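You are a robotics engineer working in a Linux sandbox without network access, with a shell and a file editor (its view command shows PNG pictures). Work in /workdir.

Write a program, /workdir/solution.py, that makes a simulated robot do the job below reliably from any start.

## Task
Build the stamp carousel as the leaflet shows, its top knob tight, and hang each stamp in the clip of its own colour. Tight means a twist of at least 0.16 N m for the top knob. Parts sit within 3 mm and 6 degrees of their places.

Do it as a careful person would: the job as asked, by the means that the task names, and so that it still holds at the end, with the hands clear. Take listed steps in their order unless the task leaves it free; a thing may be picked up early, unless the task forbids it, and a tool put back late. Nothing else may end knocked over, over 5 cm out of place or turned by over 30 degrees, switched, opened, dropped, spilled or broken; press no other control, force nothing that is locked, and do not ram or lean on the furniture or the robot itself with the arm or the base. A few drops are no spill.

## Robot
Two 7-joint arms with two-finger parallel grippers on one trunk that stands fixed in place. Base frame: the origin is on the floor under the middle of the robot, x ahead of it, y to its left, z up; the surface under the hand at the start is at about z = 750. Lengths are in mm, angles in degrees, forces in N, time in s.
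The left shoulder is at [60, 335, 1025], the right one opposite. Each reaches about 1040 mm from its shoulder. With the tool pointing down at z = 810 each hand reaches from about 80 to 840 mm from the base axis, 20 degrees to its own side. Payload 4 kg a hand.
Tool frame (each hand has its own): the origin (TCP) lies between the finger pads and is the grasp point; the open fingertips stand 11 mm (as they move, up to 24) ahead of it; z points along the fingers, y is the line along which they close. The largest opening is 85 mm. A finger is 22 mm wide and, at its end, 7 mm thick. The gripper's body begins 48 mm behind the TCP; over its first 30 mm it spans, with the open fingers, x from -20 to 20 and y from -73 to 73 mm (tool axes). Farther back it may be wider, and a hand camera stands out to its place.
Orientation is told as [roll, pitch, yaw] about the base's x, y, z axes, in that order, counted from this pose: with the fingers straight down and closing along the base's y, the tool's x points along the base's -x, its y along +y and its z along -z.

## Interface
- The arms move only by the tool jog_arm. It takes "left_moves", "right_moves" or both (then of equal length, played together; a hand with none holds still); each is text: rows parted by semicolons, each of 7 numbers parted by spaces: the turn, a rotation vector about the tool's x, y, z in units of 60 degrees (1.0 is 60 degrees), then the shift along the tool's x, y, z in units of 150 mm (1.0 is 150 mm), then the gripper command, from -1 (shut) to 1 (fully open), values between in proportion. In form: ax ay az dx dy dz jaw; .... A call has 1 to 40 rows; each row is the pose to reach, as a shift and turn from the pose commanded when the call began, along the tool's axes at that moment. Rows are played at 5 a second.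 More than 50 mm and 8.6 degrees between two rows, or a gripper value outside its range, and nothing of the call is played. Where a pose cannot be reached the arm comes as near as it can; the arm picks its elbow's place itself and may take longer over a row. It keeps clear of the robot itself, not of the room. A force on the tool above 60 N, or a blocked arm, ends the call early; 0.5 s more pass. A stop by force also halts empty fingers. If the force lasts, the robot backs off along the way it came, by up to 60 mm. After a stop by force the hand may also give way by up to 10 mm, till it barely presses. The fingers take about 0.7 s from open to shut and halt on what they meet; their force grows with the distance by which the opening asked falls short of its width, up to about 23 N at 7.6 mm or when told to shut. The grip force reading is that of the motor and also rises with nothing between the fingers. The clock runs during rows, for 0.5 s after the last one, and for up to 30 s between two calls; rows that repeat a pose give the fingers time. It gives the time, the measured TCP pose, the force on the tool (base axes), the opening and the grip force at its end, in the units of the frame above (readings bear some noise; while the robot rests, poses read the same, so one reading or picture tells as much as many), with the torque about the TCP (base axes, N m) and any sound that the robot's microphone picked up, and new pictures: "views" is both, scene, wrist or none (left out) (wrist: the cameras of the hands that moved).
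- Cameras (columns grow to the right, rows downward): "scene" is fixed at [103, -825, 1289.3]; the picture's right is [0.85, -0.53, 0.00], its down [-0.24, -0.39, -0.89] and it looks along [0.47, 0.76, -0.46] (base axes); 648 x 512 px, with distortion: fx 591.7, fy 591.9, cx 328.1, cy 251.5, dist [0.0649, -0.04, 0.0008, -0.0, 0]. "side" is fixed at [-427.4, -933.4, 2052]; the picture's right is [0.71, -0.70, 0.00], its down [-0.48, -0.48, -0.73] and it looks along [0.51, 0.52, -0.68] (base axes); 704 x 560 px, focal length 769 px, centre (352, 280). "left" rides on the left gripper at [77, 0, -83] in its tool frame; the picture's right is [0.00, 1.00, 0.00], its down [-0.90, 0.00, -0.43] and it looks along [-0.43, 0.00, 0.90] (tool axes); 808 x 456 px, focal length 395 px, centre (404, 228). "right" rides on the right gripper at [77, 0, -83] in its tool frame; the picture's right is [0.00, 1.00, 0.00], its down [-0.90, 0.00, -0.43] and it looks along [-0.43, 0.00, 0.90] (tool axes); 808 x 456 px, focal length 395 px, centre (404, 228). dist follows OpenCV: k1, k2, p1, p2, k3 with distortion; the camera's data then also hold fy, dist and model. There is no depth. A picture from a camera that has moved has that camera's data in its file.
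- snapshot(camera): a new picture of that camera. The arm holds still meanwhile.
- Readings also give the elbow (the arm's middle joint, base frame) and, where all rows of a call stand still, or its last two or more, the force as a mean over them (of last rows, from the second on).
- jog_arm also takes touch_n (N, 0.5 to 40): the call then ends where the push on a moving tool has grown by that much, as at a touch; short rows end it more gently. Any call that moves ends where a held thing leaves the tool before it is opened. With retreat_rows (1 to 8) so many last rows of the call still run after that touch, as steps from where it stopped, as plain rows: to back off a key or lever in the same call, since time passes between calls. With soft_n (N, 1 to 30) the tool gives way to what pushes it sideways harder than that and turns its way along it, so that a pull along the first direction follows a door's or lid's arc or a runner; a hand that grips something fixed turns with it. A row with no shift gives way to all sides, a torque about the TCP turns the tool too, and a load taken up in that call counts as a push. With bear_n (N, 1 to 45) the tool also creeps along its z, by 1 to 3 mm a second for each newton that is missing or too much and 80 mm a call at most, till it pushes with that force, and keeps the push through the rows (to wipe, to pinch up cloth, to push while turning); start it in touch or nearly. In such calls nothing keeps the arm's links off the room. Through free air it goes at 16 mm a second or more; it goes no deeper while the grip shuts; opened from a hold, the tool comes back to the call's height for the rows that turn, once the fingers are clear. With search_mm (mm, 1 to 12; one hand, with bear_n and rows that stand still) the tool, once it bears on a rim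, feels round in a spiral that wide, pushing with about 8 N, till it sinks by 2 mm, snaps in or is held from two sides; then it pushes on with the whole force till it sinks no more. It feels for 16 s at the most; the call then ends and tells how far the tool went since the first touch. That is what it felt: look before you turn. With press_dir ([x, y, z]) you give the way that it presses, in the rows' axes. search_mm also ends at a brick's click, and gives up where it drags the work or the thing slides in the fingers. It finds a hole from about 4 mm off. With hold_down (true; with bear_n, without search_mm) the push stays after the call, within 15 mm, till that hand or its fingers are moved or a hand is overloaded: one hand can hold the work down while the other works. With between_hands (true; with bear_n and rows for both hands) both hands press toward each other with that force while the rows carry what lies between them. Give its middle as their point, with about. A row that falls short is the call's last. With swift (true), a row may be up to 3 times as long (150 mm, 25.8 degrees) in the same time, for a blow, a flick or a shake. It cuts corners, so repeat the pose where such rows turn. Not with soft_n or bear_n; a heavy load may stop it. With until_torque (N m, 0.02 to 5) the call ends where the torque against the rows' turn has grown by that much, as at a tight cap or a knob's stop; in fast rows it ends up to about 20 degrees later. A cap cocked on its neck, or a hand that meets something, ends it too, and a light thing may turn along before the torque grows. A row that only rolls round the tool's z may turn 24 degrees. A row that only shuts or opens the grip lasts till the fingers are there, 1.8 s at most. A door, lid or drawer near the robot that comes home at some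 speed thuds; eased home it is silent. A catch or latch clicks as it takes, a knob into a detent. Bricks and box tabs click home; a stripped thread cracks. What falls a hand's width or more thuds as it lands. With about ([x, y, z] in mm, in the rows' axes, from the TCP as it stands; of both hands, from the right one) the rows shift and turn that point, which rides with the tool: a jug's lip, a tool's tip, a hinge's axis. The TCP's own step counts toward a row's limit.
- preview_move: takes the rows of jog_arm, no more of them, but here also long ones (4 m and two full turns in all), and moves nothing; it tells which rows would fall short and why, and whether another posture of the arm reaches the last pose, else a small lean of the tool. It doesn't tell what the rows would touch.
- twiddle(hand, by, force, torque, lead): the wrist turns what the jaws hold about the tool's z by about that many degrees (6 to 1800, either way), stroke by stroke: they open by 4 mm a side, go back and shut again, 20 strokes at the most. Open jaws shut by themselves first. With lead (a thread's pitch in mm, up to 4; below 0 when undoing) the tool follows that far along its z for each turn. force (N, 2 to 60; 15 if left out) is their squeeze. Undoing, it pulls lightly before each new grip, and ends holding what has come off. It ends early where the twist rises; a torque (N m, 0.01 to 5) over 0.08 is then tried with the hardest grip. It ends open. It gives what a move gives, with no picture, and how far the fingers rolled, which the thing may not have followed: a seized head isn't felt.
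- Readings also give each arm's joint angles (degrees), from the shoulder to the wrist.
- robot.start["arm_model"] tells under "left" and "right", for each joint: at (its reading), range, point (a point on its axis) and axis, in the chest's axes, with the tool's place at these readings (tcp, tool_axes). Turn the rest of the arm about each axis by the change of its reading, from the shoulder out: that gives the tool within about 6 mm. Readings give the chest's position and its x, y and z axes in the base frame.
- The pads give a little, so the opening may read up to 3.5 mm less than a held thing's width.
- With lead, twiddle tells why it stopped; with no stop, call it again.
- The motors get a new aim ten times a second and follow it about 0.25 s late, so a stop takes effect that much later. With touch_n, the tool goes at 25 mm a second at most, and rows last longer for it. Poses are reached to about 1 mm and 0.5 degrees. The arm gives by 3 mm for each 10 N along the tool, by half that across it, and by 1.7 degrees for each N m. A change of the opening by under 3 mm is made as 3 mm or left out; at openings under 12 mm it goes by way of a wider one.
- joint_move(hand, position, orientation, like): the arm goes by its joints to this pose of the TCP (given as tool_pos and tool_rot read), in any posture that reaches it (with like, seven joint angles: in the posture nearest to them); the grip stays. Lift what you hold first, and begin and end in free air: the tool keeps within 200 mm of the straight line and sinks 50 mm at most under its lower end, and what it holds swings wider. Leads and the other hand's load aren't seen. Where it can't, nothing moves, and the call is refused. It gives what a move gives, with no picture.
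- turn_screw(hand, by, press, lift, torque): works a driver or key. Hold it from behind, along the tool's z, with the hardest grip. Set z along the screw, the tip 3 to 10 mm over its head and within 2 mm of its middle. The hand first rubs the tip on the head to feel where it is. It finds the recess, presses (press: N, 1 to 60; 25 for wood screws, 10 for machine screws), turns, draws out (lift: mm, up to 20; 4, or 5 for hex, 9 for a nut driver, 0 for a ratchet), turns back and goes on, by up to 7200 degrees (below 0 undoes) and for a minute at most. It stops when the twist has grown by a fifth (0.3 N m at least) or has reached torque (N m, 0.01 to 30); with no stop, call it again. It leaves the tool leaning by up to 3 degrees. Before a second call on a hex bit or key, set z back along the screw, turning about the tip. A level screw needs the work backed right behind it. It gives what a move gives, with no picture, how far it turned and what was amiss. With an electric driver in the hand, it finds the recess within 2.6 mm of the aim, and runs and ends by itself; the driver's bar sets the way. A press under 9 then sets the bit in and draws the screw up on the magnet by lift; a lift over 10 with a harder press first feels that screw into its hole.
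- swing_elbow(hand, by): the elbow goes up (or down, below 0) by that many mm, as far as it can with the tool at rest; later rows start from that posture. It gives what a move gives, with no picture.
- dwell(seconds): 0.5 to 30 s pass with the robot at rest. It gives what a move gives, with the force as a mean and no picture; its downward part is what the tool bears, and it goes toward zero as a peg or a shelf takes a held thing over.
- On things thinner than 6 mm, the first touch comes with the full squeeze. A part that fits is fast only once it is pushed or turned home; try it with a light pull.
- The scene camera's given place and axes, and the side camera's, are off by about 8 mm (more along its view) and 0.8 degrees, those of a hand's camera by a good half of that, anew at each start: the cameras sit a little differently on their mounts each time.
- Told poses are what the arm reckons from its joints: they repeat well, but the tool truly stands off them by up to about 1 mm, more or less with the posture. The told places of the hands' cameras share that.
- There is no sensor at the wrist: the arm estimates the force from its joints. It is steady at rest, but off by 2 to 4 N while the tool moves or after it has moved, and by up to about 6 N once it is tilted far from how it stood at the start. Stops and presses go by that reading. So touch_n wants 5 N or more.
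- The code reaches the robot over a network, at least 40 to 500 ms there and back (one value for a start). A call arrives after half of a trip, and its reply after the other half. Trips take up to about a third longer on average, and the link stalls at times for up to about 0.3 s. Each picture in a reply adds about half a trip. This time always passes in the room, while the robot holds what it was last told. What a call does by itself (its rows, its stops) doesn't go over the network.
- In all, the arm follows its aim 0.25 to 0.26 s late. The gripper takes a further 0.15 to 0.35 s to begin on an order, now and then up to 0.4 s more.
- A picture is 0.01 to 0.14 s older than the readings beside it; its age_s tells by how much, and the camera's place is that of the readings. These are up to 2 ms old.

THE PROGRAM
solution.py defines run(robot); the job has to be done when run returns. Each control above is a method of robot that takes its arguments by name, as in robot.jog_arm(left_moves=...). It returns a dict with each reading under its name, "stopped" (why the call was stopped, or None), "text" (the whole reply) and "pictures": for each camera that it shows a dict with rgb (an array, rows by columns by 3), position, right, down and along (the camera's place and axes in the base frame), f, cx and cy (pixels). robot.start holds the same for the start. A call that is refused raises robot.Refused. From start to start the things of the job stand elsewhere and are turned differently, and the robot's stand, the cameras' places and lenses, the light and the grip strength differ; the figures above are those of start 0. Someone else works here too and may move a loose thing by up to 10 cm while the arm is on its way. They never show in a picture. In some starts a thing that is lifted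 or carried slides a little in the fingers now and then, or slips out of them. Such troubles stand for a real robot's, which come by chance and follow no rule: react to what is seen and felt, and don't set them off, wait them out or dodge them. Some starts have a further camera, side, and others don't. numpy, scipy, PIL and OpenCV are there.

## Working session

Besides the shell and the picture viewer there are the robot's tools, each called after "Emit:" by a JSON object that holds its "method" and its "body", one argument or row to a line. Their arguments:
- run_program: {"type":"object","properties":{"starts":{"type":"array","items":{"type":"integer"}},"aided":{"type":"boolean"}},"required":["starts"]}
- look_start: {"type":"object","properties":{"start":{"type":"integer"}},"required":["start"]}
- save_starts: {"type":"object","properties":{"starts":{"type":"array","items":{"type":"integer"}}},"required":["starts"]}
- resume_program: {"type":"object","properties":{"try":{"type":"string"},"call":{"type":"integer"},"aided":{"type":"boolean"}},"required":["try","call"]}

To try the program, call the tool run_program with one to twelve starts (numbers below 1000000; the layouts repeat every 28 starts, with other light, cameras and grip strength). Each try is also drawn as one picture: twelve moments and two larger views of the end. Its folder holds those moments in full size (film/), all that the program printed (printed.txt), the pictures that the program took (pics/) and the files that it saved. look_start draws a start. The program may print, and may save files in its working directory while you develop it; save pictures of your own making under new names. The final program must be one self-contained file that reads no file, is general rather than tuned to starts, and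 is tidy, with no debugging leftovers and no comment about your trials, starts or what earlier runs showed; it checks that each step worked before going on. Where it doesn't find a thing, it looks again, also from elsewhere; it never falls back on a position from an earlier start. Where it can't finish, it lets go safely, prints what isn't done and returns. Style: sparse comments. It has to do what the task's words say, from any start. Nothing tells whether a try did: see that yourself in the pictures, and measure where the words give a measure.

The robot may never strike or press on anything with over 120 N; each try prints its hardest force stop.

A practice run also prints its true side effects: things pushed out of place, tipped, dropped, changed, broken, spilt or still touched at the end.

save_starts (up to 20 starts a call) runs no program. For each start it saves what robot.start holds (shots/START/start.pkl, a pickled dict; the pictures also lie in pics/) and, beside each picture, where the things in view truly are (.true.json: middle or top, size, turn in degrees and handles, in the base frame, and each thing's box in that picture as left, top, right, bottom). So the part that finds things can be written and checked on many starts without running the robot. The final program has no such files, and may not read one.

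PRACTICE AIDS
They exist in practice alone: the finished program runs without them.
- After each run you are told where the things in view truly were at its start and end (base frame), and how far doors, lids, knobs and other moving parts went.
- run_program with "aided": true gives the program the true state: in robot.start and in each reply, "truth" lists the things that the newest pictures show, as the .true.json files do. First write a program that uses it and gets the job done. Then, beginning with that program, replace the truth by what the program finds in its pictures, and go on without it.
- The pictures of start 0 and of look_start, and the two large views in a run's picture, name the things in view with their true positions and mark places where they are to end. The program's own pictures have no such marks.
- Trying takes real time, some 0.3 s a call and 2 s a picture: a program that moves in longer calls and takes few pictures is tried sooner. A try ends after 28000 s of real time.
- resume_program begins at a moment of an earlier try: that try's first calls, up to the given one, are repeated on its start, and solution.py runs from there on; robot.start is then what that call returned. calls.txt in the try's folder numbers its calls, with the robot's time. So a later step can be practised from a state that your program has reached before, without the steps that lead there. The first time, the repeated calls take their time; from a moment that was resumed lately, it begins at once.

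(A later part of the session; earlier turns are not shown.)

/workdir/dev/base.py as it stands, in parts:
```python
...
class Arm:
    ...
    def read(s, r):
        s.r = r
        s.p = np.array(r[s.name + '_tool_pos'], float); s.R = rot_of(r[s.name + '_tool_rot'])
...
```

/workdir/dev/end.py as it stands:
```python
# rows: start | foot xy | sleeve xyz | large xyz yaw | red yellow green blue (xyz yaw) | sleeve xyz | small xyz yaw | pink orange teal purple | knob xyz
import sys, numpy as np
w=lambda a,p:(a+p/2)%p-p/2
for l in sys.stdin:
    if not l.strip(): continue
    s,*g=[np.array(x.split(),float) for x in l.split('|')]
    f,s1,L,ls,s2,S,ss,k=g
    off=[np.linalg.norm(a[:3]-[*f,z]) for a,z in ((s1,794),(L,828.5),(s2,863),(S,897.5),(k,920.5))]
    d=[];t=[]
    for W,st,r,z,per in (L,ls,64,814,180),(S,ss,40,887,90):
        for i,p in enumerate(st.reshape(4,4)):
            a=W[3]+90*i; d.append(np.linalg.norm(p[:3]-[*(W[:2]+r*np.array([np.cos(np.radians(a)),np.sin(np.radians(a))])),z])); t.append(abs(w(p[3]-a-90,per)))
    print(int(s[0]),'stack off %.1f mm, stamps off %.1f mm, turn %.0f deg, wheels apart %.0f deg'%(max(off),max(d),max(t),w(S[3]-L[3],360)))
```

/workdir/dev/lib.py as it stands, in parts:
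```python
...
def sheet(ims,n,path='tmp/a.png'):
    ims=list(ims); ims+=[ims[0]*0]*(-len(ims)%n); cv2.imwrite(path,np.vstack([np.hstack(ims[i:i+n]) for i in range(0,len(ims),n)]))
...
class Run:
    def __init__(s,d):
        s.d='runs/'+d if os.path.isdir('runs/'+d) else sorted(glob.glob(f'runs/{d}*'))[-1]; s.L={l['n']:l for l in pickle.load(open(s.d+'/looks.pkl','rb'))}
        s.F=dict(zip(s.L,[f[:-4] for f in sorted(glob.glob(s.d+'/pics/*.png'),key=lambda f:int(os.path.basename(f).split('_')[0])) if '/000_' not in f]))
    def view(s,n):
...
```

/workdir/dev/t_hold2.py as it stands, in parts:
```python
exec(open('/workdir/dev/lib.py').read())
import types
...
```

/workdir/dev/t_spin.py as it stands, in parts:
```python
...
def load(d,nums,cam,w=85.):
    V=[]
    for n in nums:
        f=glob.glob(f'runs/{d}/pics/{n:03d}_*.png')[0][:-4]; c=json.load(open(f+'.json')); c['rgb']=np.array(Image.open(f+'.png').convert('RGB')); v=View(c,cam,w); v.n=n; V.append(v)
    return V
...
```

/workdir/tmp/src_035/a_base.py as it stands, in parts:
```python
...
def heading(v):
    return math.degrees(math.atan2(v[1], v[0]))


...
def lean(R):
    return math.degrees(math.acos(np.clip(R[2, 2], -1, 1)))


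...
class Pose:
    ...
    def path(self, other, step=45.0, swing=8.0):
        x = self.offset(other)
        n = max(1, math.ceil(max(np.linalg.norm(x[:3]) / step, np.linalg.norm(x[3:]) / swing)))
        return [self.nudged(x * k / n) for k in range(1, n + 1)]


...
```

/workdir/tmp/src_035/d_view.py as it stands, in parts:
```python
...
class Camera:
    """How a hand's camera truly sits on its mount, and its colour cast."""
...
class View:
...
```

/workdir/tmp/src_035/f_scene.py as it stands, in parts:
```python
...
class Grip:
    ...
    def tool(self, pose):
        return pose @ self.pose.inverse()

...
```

Emit:
{"method": "run_program", "body": {
  "starts": [266,295,324,354,386,417,449,478]
}}

```text
start 266: the program ran to its end; ended at 1048 s after 423 calls; force stops 0; side effects: none; picture: runs/035_start266/film.png
truly, at the start (base frame, mm): carousel foot middle [599.0, -104.0, 834.0], turned 144.0 degrees; spindle sleeve middle [384.0, 67.0, 784.0], turned 126.0 degrees; large clip wheel middle [598.0, 233.0, 766.0], turned -170.0 degrees; red handled stamp middle [458.0, 80.0, 788.0], turned 78.0 degrees; yellow handled stamp middle [471.0, 194.0, 788.0], turned -95.0 degrees; green handled stamp middle [627.0, 7.0, 762.0], turned -172.0 degrees; blue handled stamp middle [354.0, 295.0, 762.0], turned -172.0 degrees; spindle sleeve middle [516.0, -367.0, 784.0], turned 34.0 degrees; small clip wheel middle [643.0, -412.0, 766.0], turned 96.0 degrees; pink handled stamp middle [558.0, -283.0, 783.0], turned 138.0 degrees; orange handled stamp middle [351.0, -451.0, 775.0], turned -42.0 degrees; teal handled stamp middle [429.0, -351.0, 783.0], turned 6.0 degrees; purple handled stamp middle [427.0, -408.0, 783.0], turned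 -2.0 degrees; top knob middle [390.0, -244.0, 772.0], turned 52.0 degrees; small stamp board middle [509.0, -345.0, 754.0], turned -89.0 degrees; large stamp board middle [512.0, 150.0, 754.0], turned -89.0 degrees
truly, at the end (base frame, mm): carousel foot middle [415.0, -61.0, 834.0], turned 141.0 degrees; spindle sleeve middle [415.0, -62.0, 794.0], turned -122.0 degrees; large clip wheel middle [415.0, -61.0, 828.0], turned -162.0 degrees; red handled stamp middle [354.0, -82.0, 814.0], turned -71.0 degrees; yellow handled stamp middle [435.0, -122.0, 814.0], turned 18.0 degrees; green handled stamp middle [476.0, -41.0, 814.0], turned 109.0 degrees; blue handled stamp middle [395.0, -1.0, 814.0], turned -161.0 degrees; spindle sleeve middle [415.0, -62.0, 863.0], turned 170.0 degrees; small clip wheel middle [415.0, -61.0, 897.0], turned -118.0 degrees; pink handled stamp middle [396.0, -96.0, 887.0], turned -26.0 degrees; orange handled stamp middle [450.0, -80.0, 887.0], turned 62.0 degrees; teal handled stamp middle [434.0, -25.0, 887.0], turned -118.0 degrees; purple handled stamp middle [380.0, -42.0, 887.0], turned 62.0 degrees; top knob middle [415.0, -61.0, 921.0], turned -132.0 degrees; small stamp board middle [509.0, -345.0, 754.0], turned -89.0 degrees; large stamp board middle [512.0, 150.0, 754.0], turned -89.0 degrees
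The carousel is built and all stamps hang.

start 295: the program ran to its end; ended at 1386 s after 539 calls; force stops 0; side effects: none; picture: runs/035_start295/film.png
truly, at the start (base frame, mm): carousel foot middle [565.0, -89.0, 834.0], turned 117.0 degrees; spindle sleeve middle [606.0, 156.0, 776.0], turned 19.0 degrees; large clip wheel middle [499.0, 302.0, 766.0], turned 152.0 degrees; red handled stamp middle [328.0, 244.0, 788.0], turned -29.0 degrees; yellow handled stamp middle [342.0, 319.0, 788.0], turned -30.0 degrees; green handled stamp middle [489.0, 150.0, 788.0], turned 23.0 degrees; blue handled stamp middle [393.0, 116.0, 788.0], turned -60.0 degrees; spindle sleeve middle [414.0, -394.0, 784.0], turned 37.0 degrees; small clip wheel middle [563.0, -385.0, 766.0], turned -96.0 degrees; pink handled stamp middle [377.0, -198.0, 783.0], turned 101.0 degrees; orange handled stamp middle [294.0, -368.0, 762.0], turned 97.0 degrees; teal handled stamp middle [425.0, -273.0, 783.0], turned -134.0 degrees; purple handled stamp middle [608.0, -204.0, 775.0], turned 133.0 degrees; top knob middle [559.0, -257.0, 772.0], turned -24.0 degrees; small stamp board middle [482.0, -312.0, 754.0], turned -97.0 degrees; large stamp board middle [423.0, 211.0, 754.0], turned -94.0 degrees
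truly, at the end (base frame, mm): carousel foot middle [460.0, -15.0, 834.0], turned 118.0 degrees; spindle sleeve middle [460.0, -15.0, 794.0], turned 21.0 degrees; large clip wheel middle [460.0, -15.0, 828.0], turned -127.0 degrees; red handled stamp middle [422.0, -66.0, 814.0], turned -36.0 degrees; yellow handled stamp middle [511.0, -53.0, 814.0], turned 54.0 degrees; green handled stamp middle [499.0, 37.0, 814.0], turned 144.0 degrees; blue handled stamp middle [409.0, 24.0, 814.0], turned -126.0 degrees; spindle sleeve middle [460.0, -15.0, 863.0], turned 157.0 degrees; small clip wheel middle [460.0, -15.0, 897.0], turned -79.0 degrees; pink handled stamp middle [467.0, -55.0, 887.0], turned 12.0 degrees; orange handled stamp middle [498.0, -8.0, 887.0], turned -167.0 degrees; teal handled stamp middle [452.0, 24.0, 887.0], turned -77.0 degrees; purple handled stamp middle [420.0, -23.0, 887.0], turned -79.0 degrees; top knob middle [460.0, -15.0, 921.0], turned 17.0 degrees; large stamp board middle [423.0, 211.0, 754.0], turned -94.0 degrees; small stamp board middle [482.0, -312.0, 754.0], turned -97.0 degrees
the first sleeve is no longer where it was
the way for the large wheel has changed
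the knob slipped out of the fingers
the orange stamp slipped out of the fingers
the orange stamp slipped out of the fingers
The carousel is built and all stamps hang.

start 324: the program ran to its end; ended at 1038 s after 495 calls; force stops 0; side effects: none; picture: runs/035_start324/film.png
truly, at the start (base frame, mm): carousel foot middle [516.0, 13.0, 834.0], turned 110.0 degrees; spindle sleeve middle [656.0, 144.0, 776.0], turned -142.0 degrees; large clip wheel middle [621.0, 346.0, 766.0], turned -162.0 degrees; red handled stamp middle [644.0, 231.0, 788.0], turned -172.0 degrees; yellow handled stamp middle [516.0, 175.0, 786.0], turned -101.0 degrees; green handled stamp middle [336.0, 227.0, 762.0], turned -58.0 degrees; blue handled stamp middle [407.0, 179.0, 788.0], turned 97.0 degrees; spindle sleeve middle [419.0, -196.0, 784.0], turned -108.0 degrees; small clip wheel middle [591.0, -229.0, 766.0], turned -86.0 degrees; pink handled stamp middle [676.0, -148.0, 762.0], turned 85.0 degrees; orange handled stamp middle [440.0, -148.0, 783.0], turned -10.0 degrees; teal handled stamp middle [331.0, -298.0, 762.0], turned -11.0 degrees; purple handled stamp middle [378.0, -243.0, 783.0], turned 32.0 degrees; top knob middle [411.0, -389.0, 764.0], turned 41.0 degrees; large stamp board middle [509.0, 291.0, 754.0], turned -86.0 degrees; small stamp board middle [506.0, -244.0, 754.0], turned -88.0 degrees
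truly, at the end (base frame, mm): carousel foot middle [515.0, 12.0, 834.0], turned 106.0 degrees; spindle sleeve middle [516.0, 12.0, 794.0], turned -150.0 degrees; large clip wheel middle [516.0, 12.0, 828.0], turned -165.0 degrees; red handled stamp middle [454.0, -4.0, 814.0], turned -77.0 degrees; yellow handled stamp middle [532.0, -50.0, 814.0], turned 12.0 degrees; green handled stamp middle [578.0, 29.0, 814.0], turned 105.0 degrees; blue handled stamp middle [500.0, 74.0, 814.0], turned -165.0 degrees; spindle sleeve middle [515.0, 12.0, 863.0], turned -34.0 degrees; small clip wheel middle [515.0, 12.0, 897.0], turned -121.0 degrees; pink handled stamp middle [494.0, -23.0, 887.0], turned -30.0 degrees; orange handled stamp middle [549.0, -8.0, 887.0], turned 149.0 degrees; teal handled stamp middle [535.0, 46.0, 887.0], turned -121.0 degrees; purple handled stamp middle [480.0, 33.0, 887.0], turned 149.0 degrees; top knob middle [515.0, 12.0, 921.0], turned 62.0 degrees; large stamp board middle [509.0, 291.0, 754.0], turned -86.0 degrees; small stamp board middle [506.0, -244.0, 754.0], turned -88.0 degrees
the first sleeve is no longer where it was
The carousel is built and all stamps hang.

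start 354: the program ran to its end; ended at 1215 s after 548 calls; force stops 0; side effects: none; picture: runs/035_start354/film.png
truly, at the start (base frame, mm): carousel foot middle [495.0, -40.0, 834.0], turned -4.0 degrees; spindle sleeve middle [530.0, 92.0, 776.0], turned -51.0 degrees; large clip wheel middle [553.0, 329.0, 766.0], turned -118.0 degrees; red handled stamp middle [273.0, 319.0, 784.0], turned 16.0 degrees; yellow handled stamp middle [320.0, 261.0, 788.0], turned 170.0 degrees; green handled stamp middle [243.0, 171.0, 762.0], turned -115.0 degrees; blue handled stamp middle [426.0, 93.0, 780.0], turned -170.0 degrees; spindle sleeve middle [370.0, -296.0, 784.0], turned -49.0 degrees; small clip wheel middle [556.0, -360.0, 766.0], turned -174.0 degrees; pink handled stamp middle [412.0, -297.0, 783.0], turned -102.0 degrees; orange handled stamp middle [275.0, -233.0, 762.0], turned -104.0 degrees; teal handled stamp middle [339.0, -372.0, 783.0], turned -84.0 degrees; purple handled stamp middle [479.0, -208.0, 783.0], turned 42.0 degrees; top knob middle [309.0, -290.0, 772.0], turned -16.0 degrees; small stamp board middle [441.0, -300.0, 754.0], turned -97.0 degrees; large stamp board middle [426.0, 233.0, 754.0], turned -90.0 degrees
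truly, at the end (base frame, mm): carousel foot middle [496.0, -40.0, 834.0], turned -4.0 degrees; spindle sleeve middle [496.0, -40.0, 794.0], turned 151.0 degrees; large clip wheel middle [496.0, -40.0, 828.0], turned -136.0 degrees; red handled stamp middle [450.0, -84.0, 814.0], turned -46.0 degrees; yellow handled stamp middle [541.0, -87.0, 815.0], turned 44.0 degrees; green handled stamp middle [542.0, 5.0, 814.0], turned 138.0 degrees; blue handled stamp middle [451.0, 6.0, 814.0], turned -133.0 degrees; spindle sleeve middle [496.0, -40.0, 863.0], turned -93.0 degrees; small clip wheel middle [496.0, -40.0, 897.0], turned -91.0 degrees; pink handled stamp middle [495.0, -80.0, 887.0], turned -93.0 degrees; orange handled stamp middle [535.0, -41.0, 887.0], turned -91.0 degrees; teal handled stamp middle [496.0, 0.0, 887.0], turned -91.0 degrees; purple handled stamp middle [455.0, -39.0, 887.0], turned 0.0 degrees; top knob middle [496.0, -40.0, 921.0], turned -128.0 degrees; small stamp board middle [441.0, -300.0, 754.0], turned -97.0 degrees; large stamp board middle [426.0, 233.0, 754.0], turned -90.0 degrees
the first sleeve slipped out of the fingers
the way for the pink stamp has changed
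The carousel is built and all stamps hang.

start 386: the program ran to its end; ended at 1013 s after 477 calls; force stops 0; side effects: none; picture: runs/035_start386/film.png
truly, at the start (base frame, mm): carousel foot middle [483.0, 0.0, 834.0], turned -91.0 degrees; spindle sleeve middle [446.0, 122.0, 784.0], turned 161.0 degrees; large clip wheel middle [535.0, 338.0, 766.0], turned -16.0 degrees; red handled stamp middle [411.0, 180.0, 788.0], turned -105.0 degrees; yellow handled stamp middle [341.0, 367.0, 762.0], turned 29.0 degrees; green handled stamp middle [336.0, 196.0, 788.0], turned -93.0 degrees; blue handled stamp middle [642.0, 164.0, 762.0], turned 65.0 degrees; spindle sleeve middle [394.0, -401.0, 784.0], turned -28.0 degrees; small clip wheel middle [598.0, -300.0, 765.0], turned 78.0 degrees; pink handled stamp middle [396.0, -227.0, 783.0], turned 98.0 degrees; orange handled stamp middle [330.0, -412.0, 783.0], turned -76.0 degrees; teal handled stamp middle [456.0, -191.0, 775.0], turned -123.0 degrees; purple handled stamp middle [284.0, -263.0, 762.0], turned -11.0 degrees; top knob middle [344.0, -204.0, 764.0], turned 44.0 degrees; small stamp board middle [451.0, -330.0, 754.0], turned -91.0 degrees; large stamp board middle [459.0, 222.0, 754.0], turned -85.0 degrees
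truly, at the end (base frame, mm): carousel foot middle [483.0, 0.0, 834.0], turned -91.0 degrees; spindle sleeve middle [483.0, 0.0, 794.0], turned -62.0 degrees; large clip wheel middle [483.0, 0.0, 828.0], turned -153.0 degrees; red handled stamp middle [425.0, -29.0, 814.0], turned -63.0 degrees; yellow handled stamp middle [511.0, -57.0, 814.0], turned 26.0 degrees; green handled stamp middle [540.0, 29.0, 814.0], turned 116.0 degrees; blue handled stamp middle [454.0, 57.0, 814.0], turned -152.0 degrees; spindle sleeve middle [483.0, 0.0, 863.0], turned 111.0 degrees; small clip wheel middle [483.0, 0.0, 897.0], turned -109.0 degrees; pink handled stamp middle [470.0, -37.0, 887.0], turned -20.0 degrees; orange handled stamp middle [521.0, -13.0, 887.0], turned -18.0 degrees; teal handled stamp middle [496.0, 38.0, 887.0], turned 71.0 degrees; purple handled stamp middle [444.0, 14.0, 887.0], turned 161.0 degrees; top knob middle [483.0, 0.0, 921.0], turned -122.0 degrees; small stamp board middle [451.0, -330.0, 754.0], turned -91.0 degrees; large stamp board middle [459.0, 222.0, 754.0], turned -85.0 degrees
the yellow stamp is no longer where it was
The carousel is built and all stamps hang.

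start 417: the program ran to its end; ended at 5428 s after 1670 calls; force stops 0; side effects: carousel green on the floor; picture: runs/035_start417/film.png
truly, at the start (base frame, mm): carousel foot middle [621.0, -69.0, 834.0], turned -48.0 degrees; spindle sleeve middle [440.0, 147.0, 784.0], turned 32.0 degrees; large clip wheel middle [653.0, 241.0, 766.0], turned -26.0 degrees; red handled stamp middle [492.0, 121.0, 788.0], turned -157.0 degrees; yellow handled stamp middle [347.0, 210.0, 762.0], turned -98.0 degrees; green handled stamp middle [349.0, 155.0, 762.0], turned -124.0 degrees; blue handled stamp middle [692.0, 101.0, 762.0], turned -103.0 degrees; spindle sleeve middle [490.0, -405.0, 784.0], turned 46.0 degrees; small clip wheel middle [607.0, -405.0, 766.0], turned -94.0 degrees; pink handled stamp middle [448.0, -398.0, 783.0], turned -73.0 degrees; orange handled stamp middle [353.0, -372.0, 762.0], turned 179.0 degrees; teal handled stamp middle [475.0, -471.0, 783.0], turned 164.0 degrees; purple handled stamp middle [410.0, -233.0, 762.0], turned -66.0 degrees; top knob middle [500.0, -342.0, 772.0], turned 122.0 degrees; large stamp board middle [535.0, 187.0, 754.0], turned -102.0 degrees; small stamp board middle [533.0, -364.0, 754.0], turned -84.0 degrees
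truly, at the end (base frame, mm): carousel foot middle [459.0, -16.0, 834.0], turned -51.0 degrees; spindle sleeve middle [459.0, -16.0, 794.0], turned -70.0 degrees; large clip wheel middle [459.0, -16.0, 829.0], turned -30.0 degrees; red handled stamp middle [514.0, -48.0, 814.0], turned 59.0 degrees; yellow handled stamp middle [492.0, 40.0, 815.0], turned 150.0 degrees; green handled stamp middle [-41.0, 388.0, 12.0], turned 142.0 degrees; blue handled stamp middle [427.0, -71.0, 814.0], turned -32.0 degrees; spindle sleeve middle [459.0, -15.0, 863.0], turned -168.0 degrees; small clip wheel middle [459.0, -15.0, 898.0], turned 17.0 degrees; pink handled stamp middle [497.0, -4.0, 887.0], turned -164.0 degrees; orange handled stamp middle [447.0, 23.0, 887.0], turned 16.0 degrees; teal handled stamp middle [420.0, -27.0, 887.0], turned 105.0 degrees; purple handled stamp middle [470.0, -54.0, 887.0], turned 107.0 degrees; top knob middle [459.0, -16.0, 921.0], turned 23.0 degrees; small stamp board middle [533.0, -364.0, 754.0], turned -84.0 degrees; large stamp board middle [535.0, 187.0, 754.0], turned -102.0 degrees
the green stamp slipped out of the fingers
the green stamp was not found
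the green stamp was not found
the green stamp was not found
the green stamp was not found
the green stamp was not found
the green stamp was not found
the yellow stamp is no longer where it was
the yellow stamp slipped out of the fingers
the second sleeve slipped out of the fingers
the way for the second sleeve has changed
the second sleeve slipped out of the fingers
the second sleeve slipped out of the fingers
the knob slipped out of the fingers
the knob slipped out of the fingers
the orange stamp slipped out of the fingers
the way for the orange stamp has changed
the way for the orange stamp has changed
Not done: the green stamp is not in its place

start 449: the program ran to its end; ended at 1146 s after 451 calls; force stops 0; side effects: none; picture: runs/035_start449/film.png
truly, at the start (base frame, mm): carousel foot middle [509.0, 22.0, 834.0], turned 120.0 degrees; spindle sleeve middle [453.0, 158.0, 776.0], turned 19.0 degrees; large clip wheel middle [616.0, 359.0, 766.0], turned 162.0 degrees; red handled stamp middle [374.0, 341.0, 788.0], turned 144.0 degrees; yellow handled stamp middle [462.0, 343.0, 788.0], turned -94.0 degrees; green handled stamp middle [392.0, 215.0, 788.0], turned -68.0 degrees; blue handled stamp middle [466.0, 253.0, 788.0], turned -90.0 degrees; spindle sleeve middle [455.0, -178.0, 784.0], turned -83.0 degrees; small clip wheel middle [632.0, -266.0, 766.0], turned -7.0 degrees; pink handled stamp middle [496.0, -140.0, 775.0], turned 92.0 degrees; orange handled stamp middle [379.0, -356.0, 783.0], turned -78.0 degrees; teal handled stamp middle [388.0, -277.0, 783.0], turned 112.0 degrees; purple handled stamp middle [397.0, -106.0, 762.0], turned 97.0 degrees; top knob middle [518.0, -325.0, 772.0], turned 127.0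 degrees; large stamp board middle [504.0, 300.0, 754.0], turned -88.0 degrees; small stamp board middle [503.0, -258.0, 754.0], turned -90.0 degrees
truly, at the end (base frame, mm): carousel foot middle [509.0, 22.0, 834.0], turned 120.0 degrees; spindle sleeve middle [509.0, 23.0, 794.0], turned 148.0 degrees; large clip wheel middle [509.0, 22.0, 828.0], turned 27.0 degrees; red handled stamp middle [566.0, 51.0, 814.0], turned 118.0 degrees; yellow handled stamp middle [480.0, 80.0, 814.0], turned -155.0 degrees; green handled stamp middle [452.0, -6.0, 814.0], turned -64.0 degrees; blue handled stamp middle [538.0, -35.0, 814.0], turned 28.0 degrees; spindle sleeve middle [510.0, 22.0, 863.0], turned 21.0 degrees; small clip wheel middle [509.0, 22.0, 897.0], turned 69.0 degrees; pink handled stamp middle [524.0, 60.0, 887.0], turned -22.0 degrees; orange handled stamp middle [471.0, 36.0, 887.0], turned -22.0 degrees; teal handled stamp middle [495.0, -15.0, 887.0], turned 70.0 degrees; purple handled stamp middle [547.0, 8.0, 887.0], turned 160.0 degrees; top knob middle [509.0, 22.0, 921.0], turned 131.0 degrees; large stamp board middle [504.0, 300.0, 754.0], turned -88.0 degrees; small stamp board middle [503.0, -258.0, 754.0], turned -90.0 degrees
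the purple stamp is no longer where it was
The carousel is built and all stamps hang.

start 478: the program ran to its end; ended at 1081 s after 407 calls; force stops 0; side effects: none; picture: runs/035_start478/film.png
truly, at the start (base frame, mm): carousel foot middle [418.0, -6.0, 834.0], turned -81.0 degrees; spindle sleeve middle [349.0, 320.0, 784.0], turned -3.0 degrees; large clip wheel middle [549.0, 360.0, 765.0], turned -165.0 degrees; red handled stamp middle [327.0, 248.0, 788.0], turned 28.0 degrees; yellow handled stamp middle [406.0, 295.0, 788.0], turned -145.0 degrees; green handled stamp middle [317.0, 140.0, 784.0], turned -100.0 degrees; blue handled stamp middle [441.0, 230.0, 788.0], turned 83.0 degrees; spindle sleeve middle [433.0, -144.0, 776.0], turned -137.0 degrees; small clip wheel middle [506.0, -328.0, 766.0], turned -73.0 degrees; pink handled stamp middle [293.0, -369.0, 783.0], turned -123.0 degrees; orange handled stamp middle [475.0, -120.0, 762.0], turned 89.0 degrees; teal handled stamp middle [300.0, -289.0, 783.0], turned -32.0 degrees; purple handled stamp middle [389.0, -268.0, 783.0], turned -36.0 degrees; top knob middle [267.0, -148.0, 764.0], turned 142.0 degrees; small stamp board middle [405.0, -265.0, 754.0], turned -90.0 degrees; leaflet middle [757.0, -340.0, 883.0], turned -91.0 degrees
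truly, at the end (base frame, mm): carousel foot middle [418.0, -6.0, 834.0], turned -81.0 degrees; spindle sleeve middle [417.0, -6.0, 794.0], turned -98.0 degrees; large clip wheel middle [418.0, -5.0, 828.0], turned 136.0 degrees; red handled stamp middle [372.0, 39.0, 814.0], turned -132.0 degrees; yellow handled stamp middle [373.0, -51.0, 814.0], turned -44.0 degrees; green handled stamp middle [464.0, -50.0, 814.0], turned 46.0 degrees; blue handled stamp middle [462.0, 41.0, 814.0], turned 136.0 degrees; spindle sleeve middle [417.0, -6.0, 863.0], turned -80.0 degrees; small clip wheel middle [418.0, -6.0, 897.0], turned -178.0 degrees; pink handled stamp middle [377.0, -7.0, 887.0], turned -178.0 degrees; orange handled stamp middle [419.0, -45.0, 887.0], turned -89.0 degrees; teal handled stamp middle [457.0, -5.0, 887.0], turned 91.0 degrees; purple handled stamp middle [416.0, 35.0, 887.0], turned -177.0 degrees; top knob middle [418.0, -6.0, 921.0], turned 64.0 degrees; large stamp board middle [409.0, 276.0, 754.0], turned -83.0 degrees; small stamp board middle [405.0, -265.0, 754.0], turned -90.0 degrees
the way for the yellow stamp has changed
the way for the teal stamp has changed
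The carousel is built and all stamps hang.
```

```bash
cd /workdir; python dev/end.py <<'EOF'
266|415 -61|415 -62 794|415 -61 828 -162|354 -82 814 -71 435 -122 814 18 476 -41 814 109 395 -1 814 -161|415 -62 863|415 -61 897 -118|396 -96 887 -26 450 -80 887 62 434 -25 887 -118 380 -42 887 62|415 -61 921
295|460 -15|460 -15 794|460 -15 828 -127|422 -66 814 -36 511 -53 814 54 499 37 814 144 409 24 814 -126|460 -15 863|460 -15 897 -79|467 -55 887 12 498 -8 887 -167 452 24 887 -77 420 -23 887 -79|460 -15 921
324|515 12|516 12 794|516 12 828 -165|454 -4 814 -77 532 -50 814 12 578 29 814 105 500 74 814 -165|515 12 863|515 12 897 -121|494 -23 887 -30 549 -8 887 149 535 46 887 -121 480 33 887 149|515 12 921
354|496 -40|496 -40 794|496 -40 828 -136|450 -84 814 -46 541 -87 815 44 542 5 814 138 451 6 814 -133|496 -40 863|496 -40 897 -91|495 -80 887 -93 535 -41 887 -91 496 0 887 -91 455 -39 887 0|496 -40 921
386|483 0|483 0 794|483 0 828 -153|425 -29 814 -63 511 -57 814 26 540 29 814 116 454 57 814 -152|483 0 863|483 0 897 -109|470 -37 887 -20 521 -13 887 -18 496 38 887 71 444 14 887 161|483 0 921
449|509 22|509 23 794|509 22 828 27|566 51 814 118 480 80 814 -155 452 -6 814 -64 538 -35 814 28|510 22 863|509 22 897 69|524 60 887 -22 471 36 887 -22 495 -15 887 70 547 8 887 160|509 22 921
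478|418 -6|417 -6 794|418 -5 828 136|372 39 814 -132 373 -51 814 -44 464 -50 814 46 462 41 814 136|417 -6 863|418 -6 897 -178|377 -7 887 -178 419 -45 887 -89 457 -5 887 91 416 35 887 -177|418 -6 921
EOF
ls runs/035_start417; ls runs/035_start417/pics | wc -l; head -5 runs/035_start417/calls.txt | cut -c1-300; cat runs/035_start417/printed.txt | head -5
```

```text
266 stack off 1.0 mm, stamps off 1.2 mm, turn 2 deg, wheels apart 44 deg
295 stack off 0.5 mm, stamps off 1.4 mm, turn 2 deg, wheels apart 48 deg
324 stack off 1.1 mm, stamps off 0.8 mm, turn 3 deg, wheels apart 44 deg
354 stack off 0.5 mm, stamps off 1.5 mm, turn 4 deg, wheels apart 45 deg
386 stack off 0.5 mm, stamps off 1.5 mm, turn 1 deg, wheels apart 44 deg
449 stack off 1.0 mm, stamps off 1.1 mm, turn 2 deg, wheels apart 42 deg
478 stack off 1.1 mm, stamps off 1.2 mm, turn 2 deg, wheels apart 46 deg
calls.txt
film
film.png
pics
printed.txt
solution.py
1218
1 8.2 s joint_move
2 10.3 s joint_move
3 10.4 s snapshot
4 12.5 s joint_move
5 12.6 s snapshot
the green stamp slipped out of the fingers
the green stamp was not found
the green stamp was not found
the green stamp was not found
the green stamp was not found
```

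View /workdir/runs/035_start417/film.png

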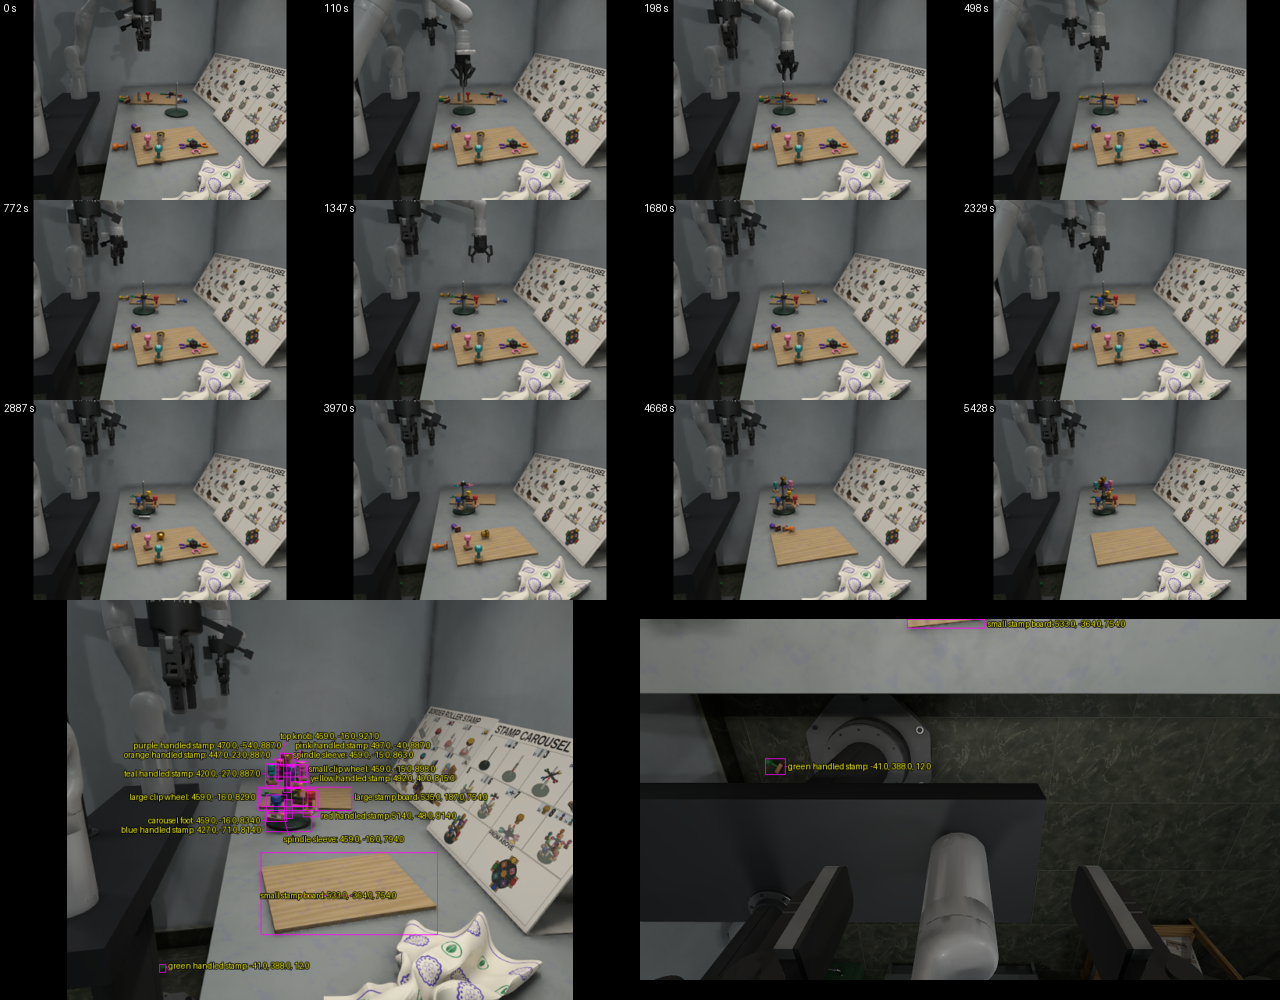

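```bash
cd /workdir; cat > dev/trace.py <<'EOF'
exec(open('/workdir/dev/lib.py').read())
d='runs/'+sys.argv[1]; a,b=map(int,sys.argv[2:4]); calls=[l.split() for l in open(d+'/calls.txt')]
F=sorted([f for f in glob.glob(d+'/pics/*.png') if '/000_' not in f],key=lambda f:int(os.path.basename(f).split('_')[0])); k=0; ims=[]
for c in calls:
    s=''
    if c[3]=='snapshot':
        f=F[k]; k+=1
        if a<=int(c[0])<=b:
            j=json.load(open(f[:-4]+'.json')); j['rgb']=np.array(Image.open(f).convert('RGB')); v=View(j,Camera(),40); s='%s %s tilt %.0f cam %.0f'%(os.path.basename(f),v.tool.p.round(),lean(-v.tool.R),heading(v.tool.R[:,0]))
            im=cv2.resize(j['rgb'][...,::-1],(404,228)); cv2.putText(im,c[0],(2,14),0,.5,(0,255,255)); ims.append(im)
    if a<=int(c[0])<=b: print(*c,s)
sheet(ims,4)
EOF
python dev/trace.py 035_start417 100 190
```

```text
100 218.9 s jog_arm 
101 220.7 s jog_arm 
102 220.8 s snapshot 123_left.png [525. -46. 863.] tilt 1 cam -27
103 222.0 s jog_arm 
104 223.5 s jog_arm 
105 224.7 s jog_arm 
106 224.8 s snapshot 127_left.png [526. -43. 898.] tilt 1 cam -25
107 229.4 s joint_move 
108 234.9 s joint_move 
109 235.0 s snapshot 131_right.png [333. 166. 865.] tilt 3 cam -34
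110 236.4 s jog_arm 
111 237.4 s jog_arm 
112 237.5 s snapshot 134_right.png [333. 166. 826.] tilt 3 cam -34
113 238.4 s jog_arm 
114 240.1 s jog_arm 
115 241.5 s jog_arm 
116 242.5 s jog_arm 
117 243.5 s jog_arm 
118 243.7 s snapshot 141_right.png [332. 167. 850.] tilt 3 cam -34
119 245.9 s jog_arm 
120 247.5 s jog_arm 
121 253.0 s joint_move 
122 260.4 s joint_move 
123 262.0 s jog_arm 
124 262.1 s snapshot 148_left.png [330. 152. 982.] tilt 0 cam -165
125 267.0 s joint_move 
126 267.2 s snapshot 150_left.png [352. 137. 982.] tilt 0 cam -85
127 273.3 s joint_move 
128 273.4 s snapshot 152_left.png [369. 166. 982.] tilt 0 cam 25
129 288.8 s joint_move 
130 288.9 s snapshot 155_left.png [337. 131. 982.] tilt 0 cam 180
131 290.9 s joint_move 
132 291.0 s snapshot 157_left.png [476. 130. 982.] tilt 0 cam 180
133 297.0 s joint_move 
134 297.2 s snapshot 159_left.png [492.  -6. 982.] tilt 0 cam -90
135 299.1 s joint_move 
136 299.2 s snapshot 161_left.png [492. 165. 982.] tilt 0 cam -90
137 304.6 s joint_move 
138 304.7 s snapshot 164_left.png [608. 130. 982.] tilt 0 cam -0
139 309.9 s joint_move 
140 310.0 s snapshot 166_left.png [492. 206. 982.] tilt 0 cam 90
141 332.7 s joint_move 
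142 342.2 s joint_move 
143 343.8 s jog_arm 
144 343.9 s snapshot 171_right.png [ 338. -371.  982.] tilt 0 cam 180
145 346.4 s joint_move 
146 346.5 s snapshot 173_right.png [ 479. -371.  982.] tilt 0 cam 180
147 359.3 s joint_move 
148 359.4 s snapshot 176_right.png [ 491. -239.  982.] tilt 0 cam 90
149 361.4 s joint_move 
150 361.6 s snapshot 178_right.png [ 491. -408.  982.] tilt 0 cam 90
151 367.3 s joint_move 
152 367.4 s snapshot 180_right.png [ 604. -371.  982.] tilt 0 cam -0
153 372.2 s joint_move 
154 372.4 s snapshot 182_right.png [ 491. -444.  982.] tilt 0 cam -90
155 397.1 s joint_move 
156 397.2 s snapshot 185_right.png [ 657. -142.  981.] tilt 0 cam 171
157 402.1 s joint_move 
158 402.2 s snapshot 187_right.png [ 654. -134.  982.] tilt 0 cam 91
159 408.5 s joint_move 
160 408.6 s snapshot 189_right.png [ 660. -154.  982.] tilt 0 cam -19
161 424.7 s joint_move 
162 433.4 s joint_move 
163 433.5 s snapshot 193_left.png [669. 179. 982.] tilt 0 cam 170
164 437.6 s joint_move 
165 437.7 s snapshot 195_left.png [668. 162. 982.] tilt 0 cam -111
166 444.0 s joint_move 
167 444.2 s snapshot 197_left.png [676. 180. 982.] tilt 0 cam -1
168 459.4 s joint_move 
169 468.1 s joint_move 
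170 468.2 s snapshot 201_right.png [ 684. -390.  982.] tilt 0 cam 159
171 472.9 s joint_move 
172 473.0 s snapshot 203_right.png [ 685. -379.  982.] tilt 0 cam 80
173 479.3 s joint_move 
174 479.4 s snapshot 205_right.png [ 682. -403.  982.] tilt 0 cam -31
175 498.1 s joint_move 
176 498.3 s snapshot 208_right.png [441. -11. 982.] tilt 0 cam 173
177 503.3 s joint_move 
178 503.4 s snapshot 210_right.png [458.   5. 982.] tilt 0 cam 93
179 509.6 s joint_move 
180 509.7 s snapshot 212_right.png [476. -18. 982.] tilt 0 cam -17
181 521.4 s joint_move 
182 521.5 s snapshot 214_right.png [442. -18. 982.] tilt 0 cam -171
183 526.5 s joint_move 
184 526.6 s snapshot 217_right.png [453.   2. 982.] tilt 0 cam 110
185 532.9 s joint_move 
186 533.0 s snapshot 219_right.png [477. -15. 982.] tilt 0 cam -0
187 536.4 s joint_move 
188 545.1 s joint_move 
189 545.2 s snapshot 222_left.png [331. 166. 982.] tilt 0 cam 157
190 549.5 s joint_move 
```

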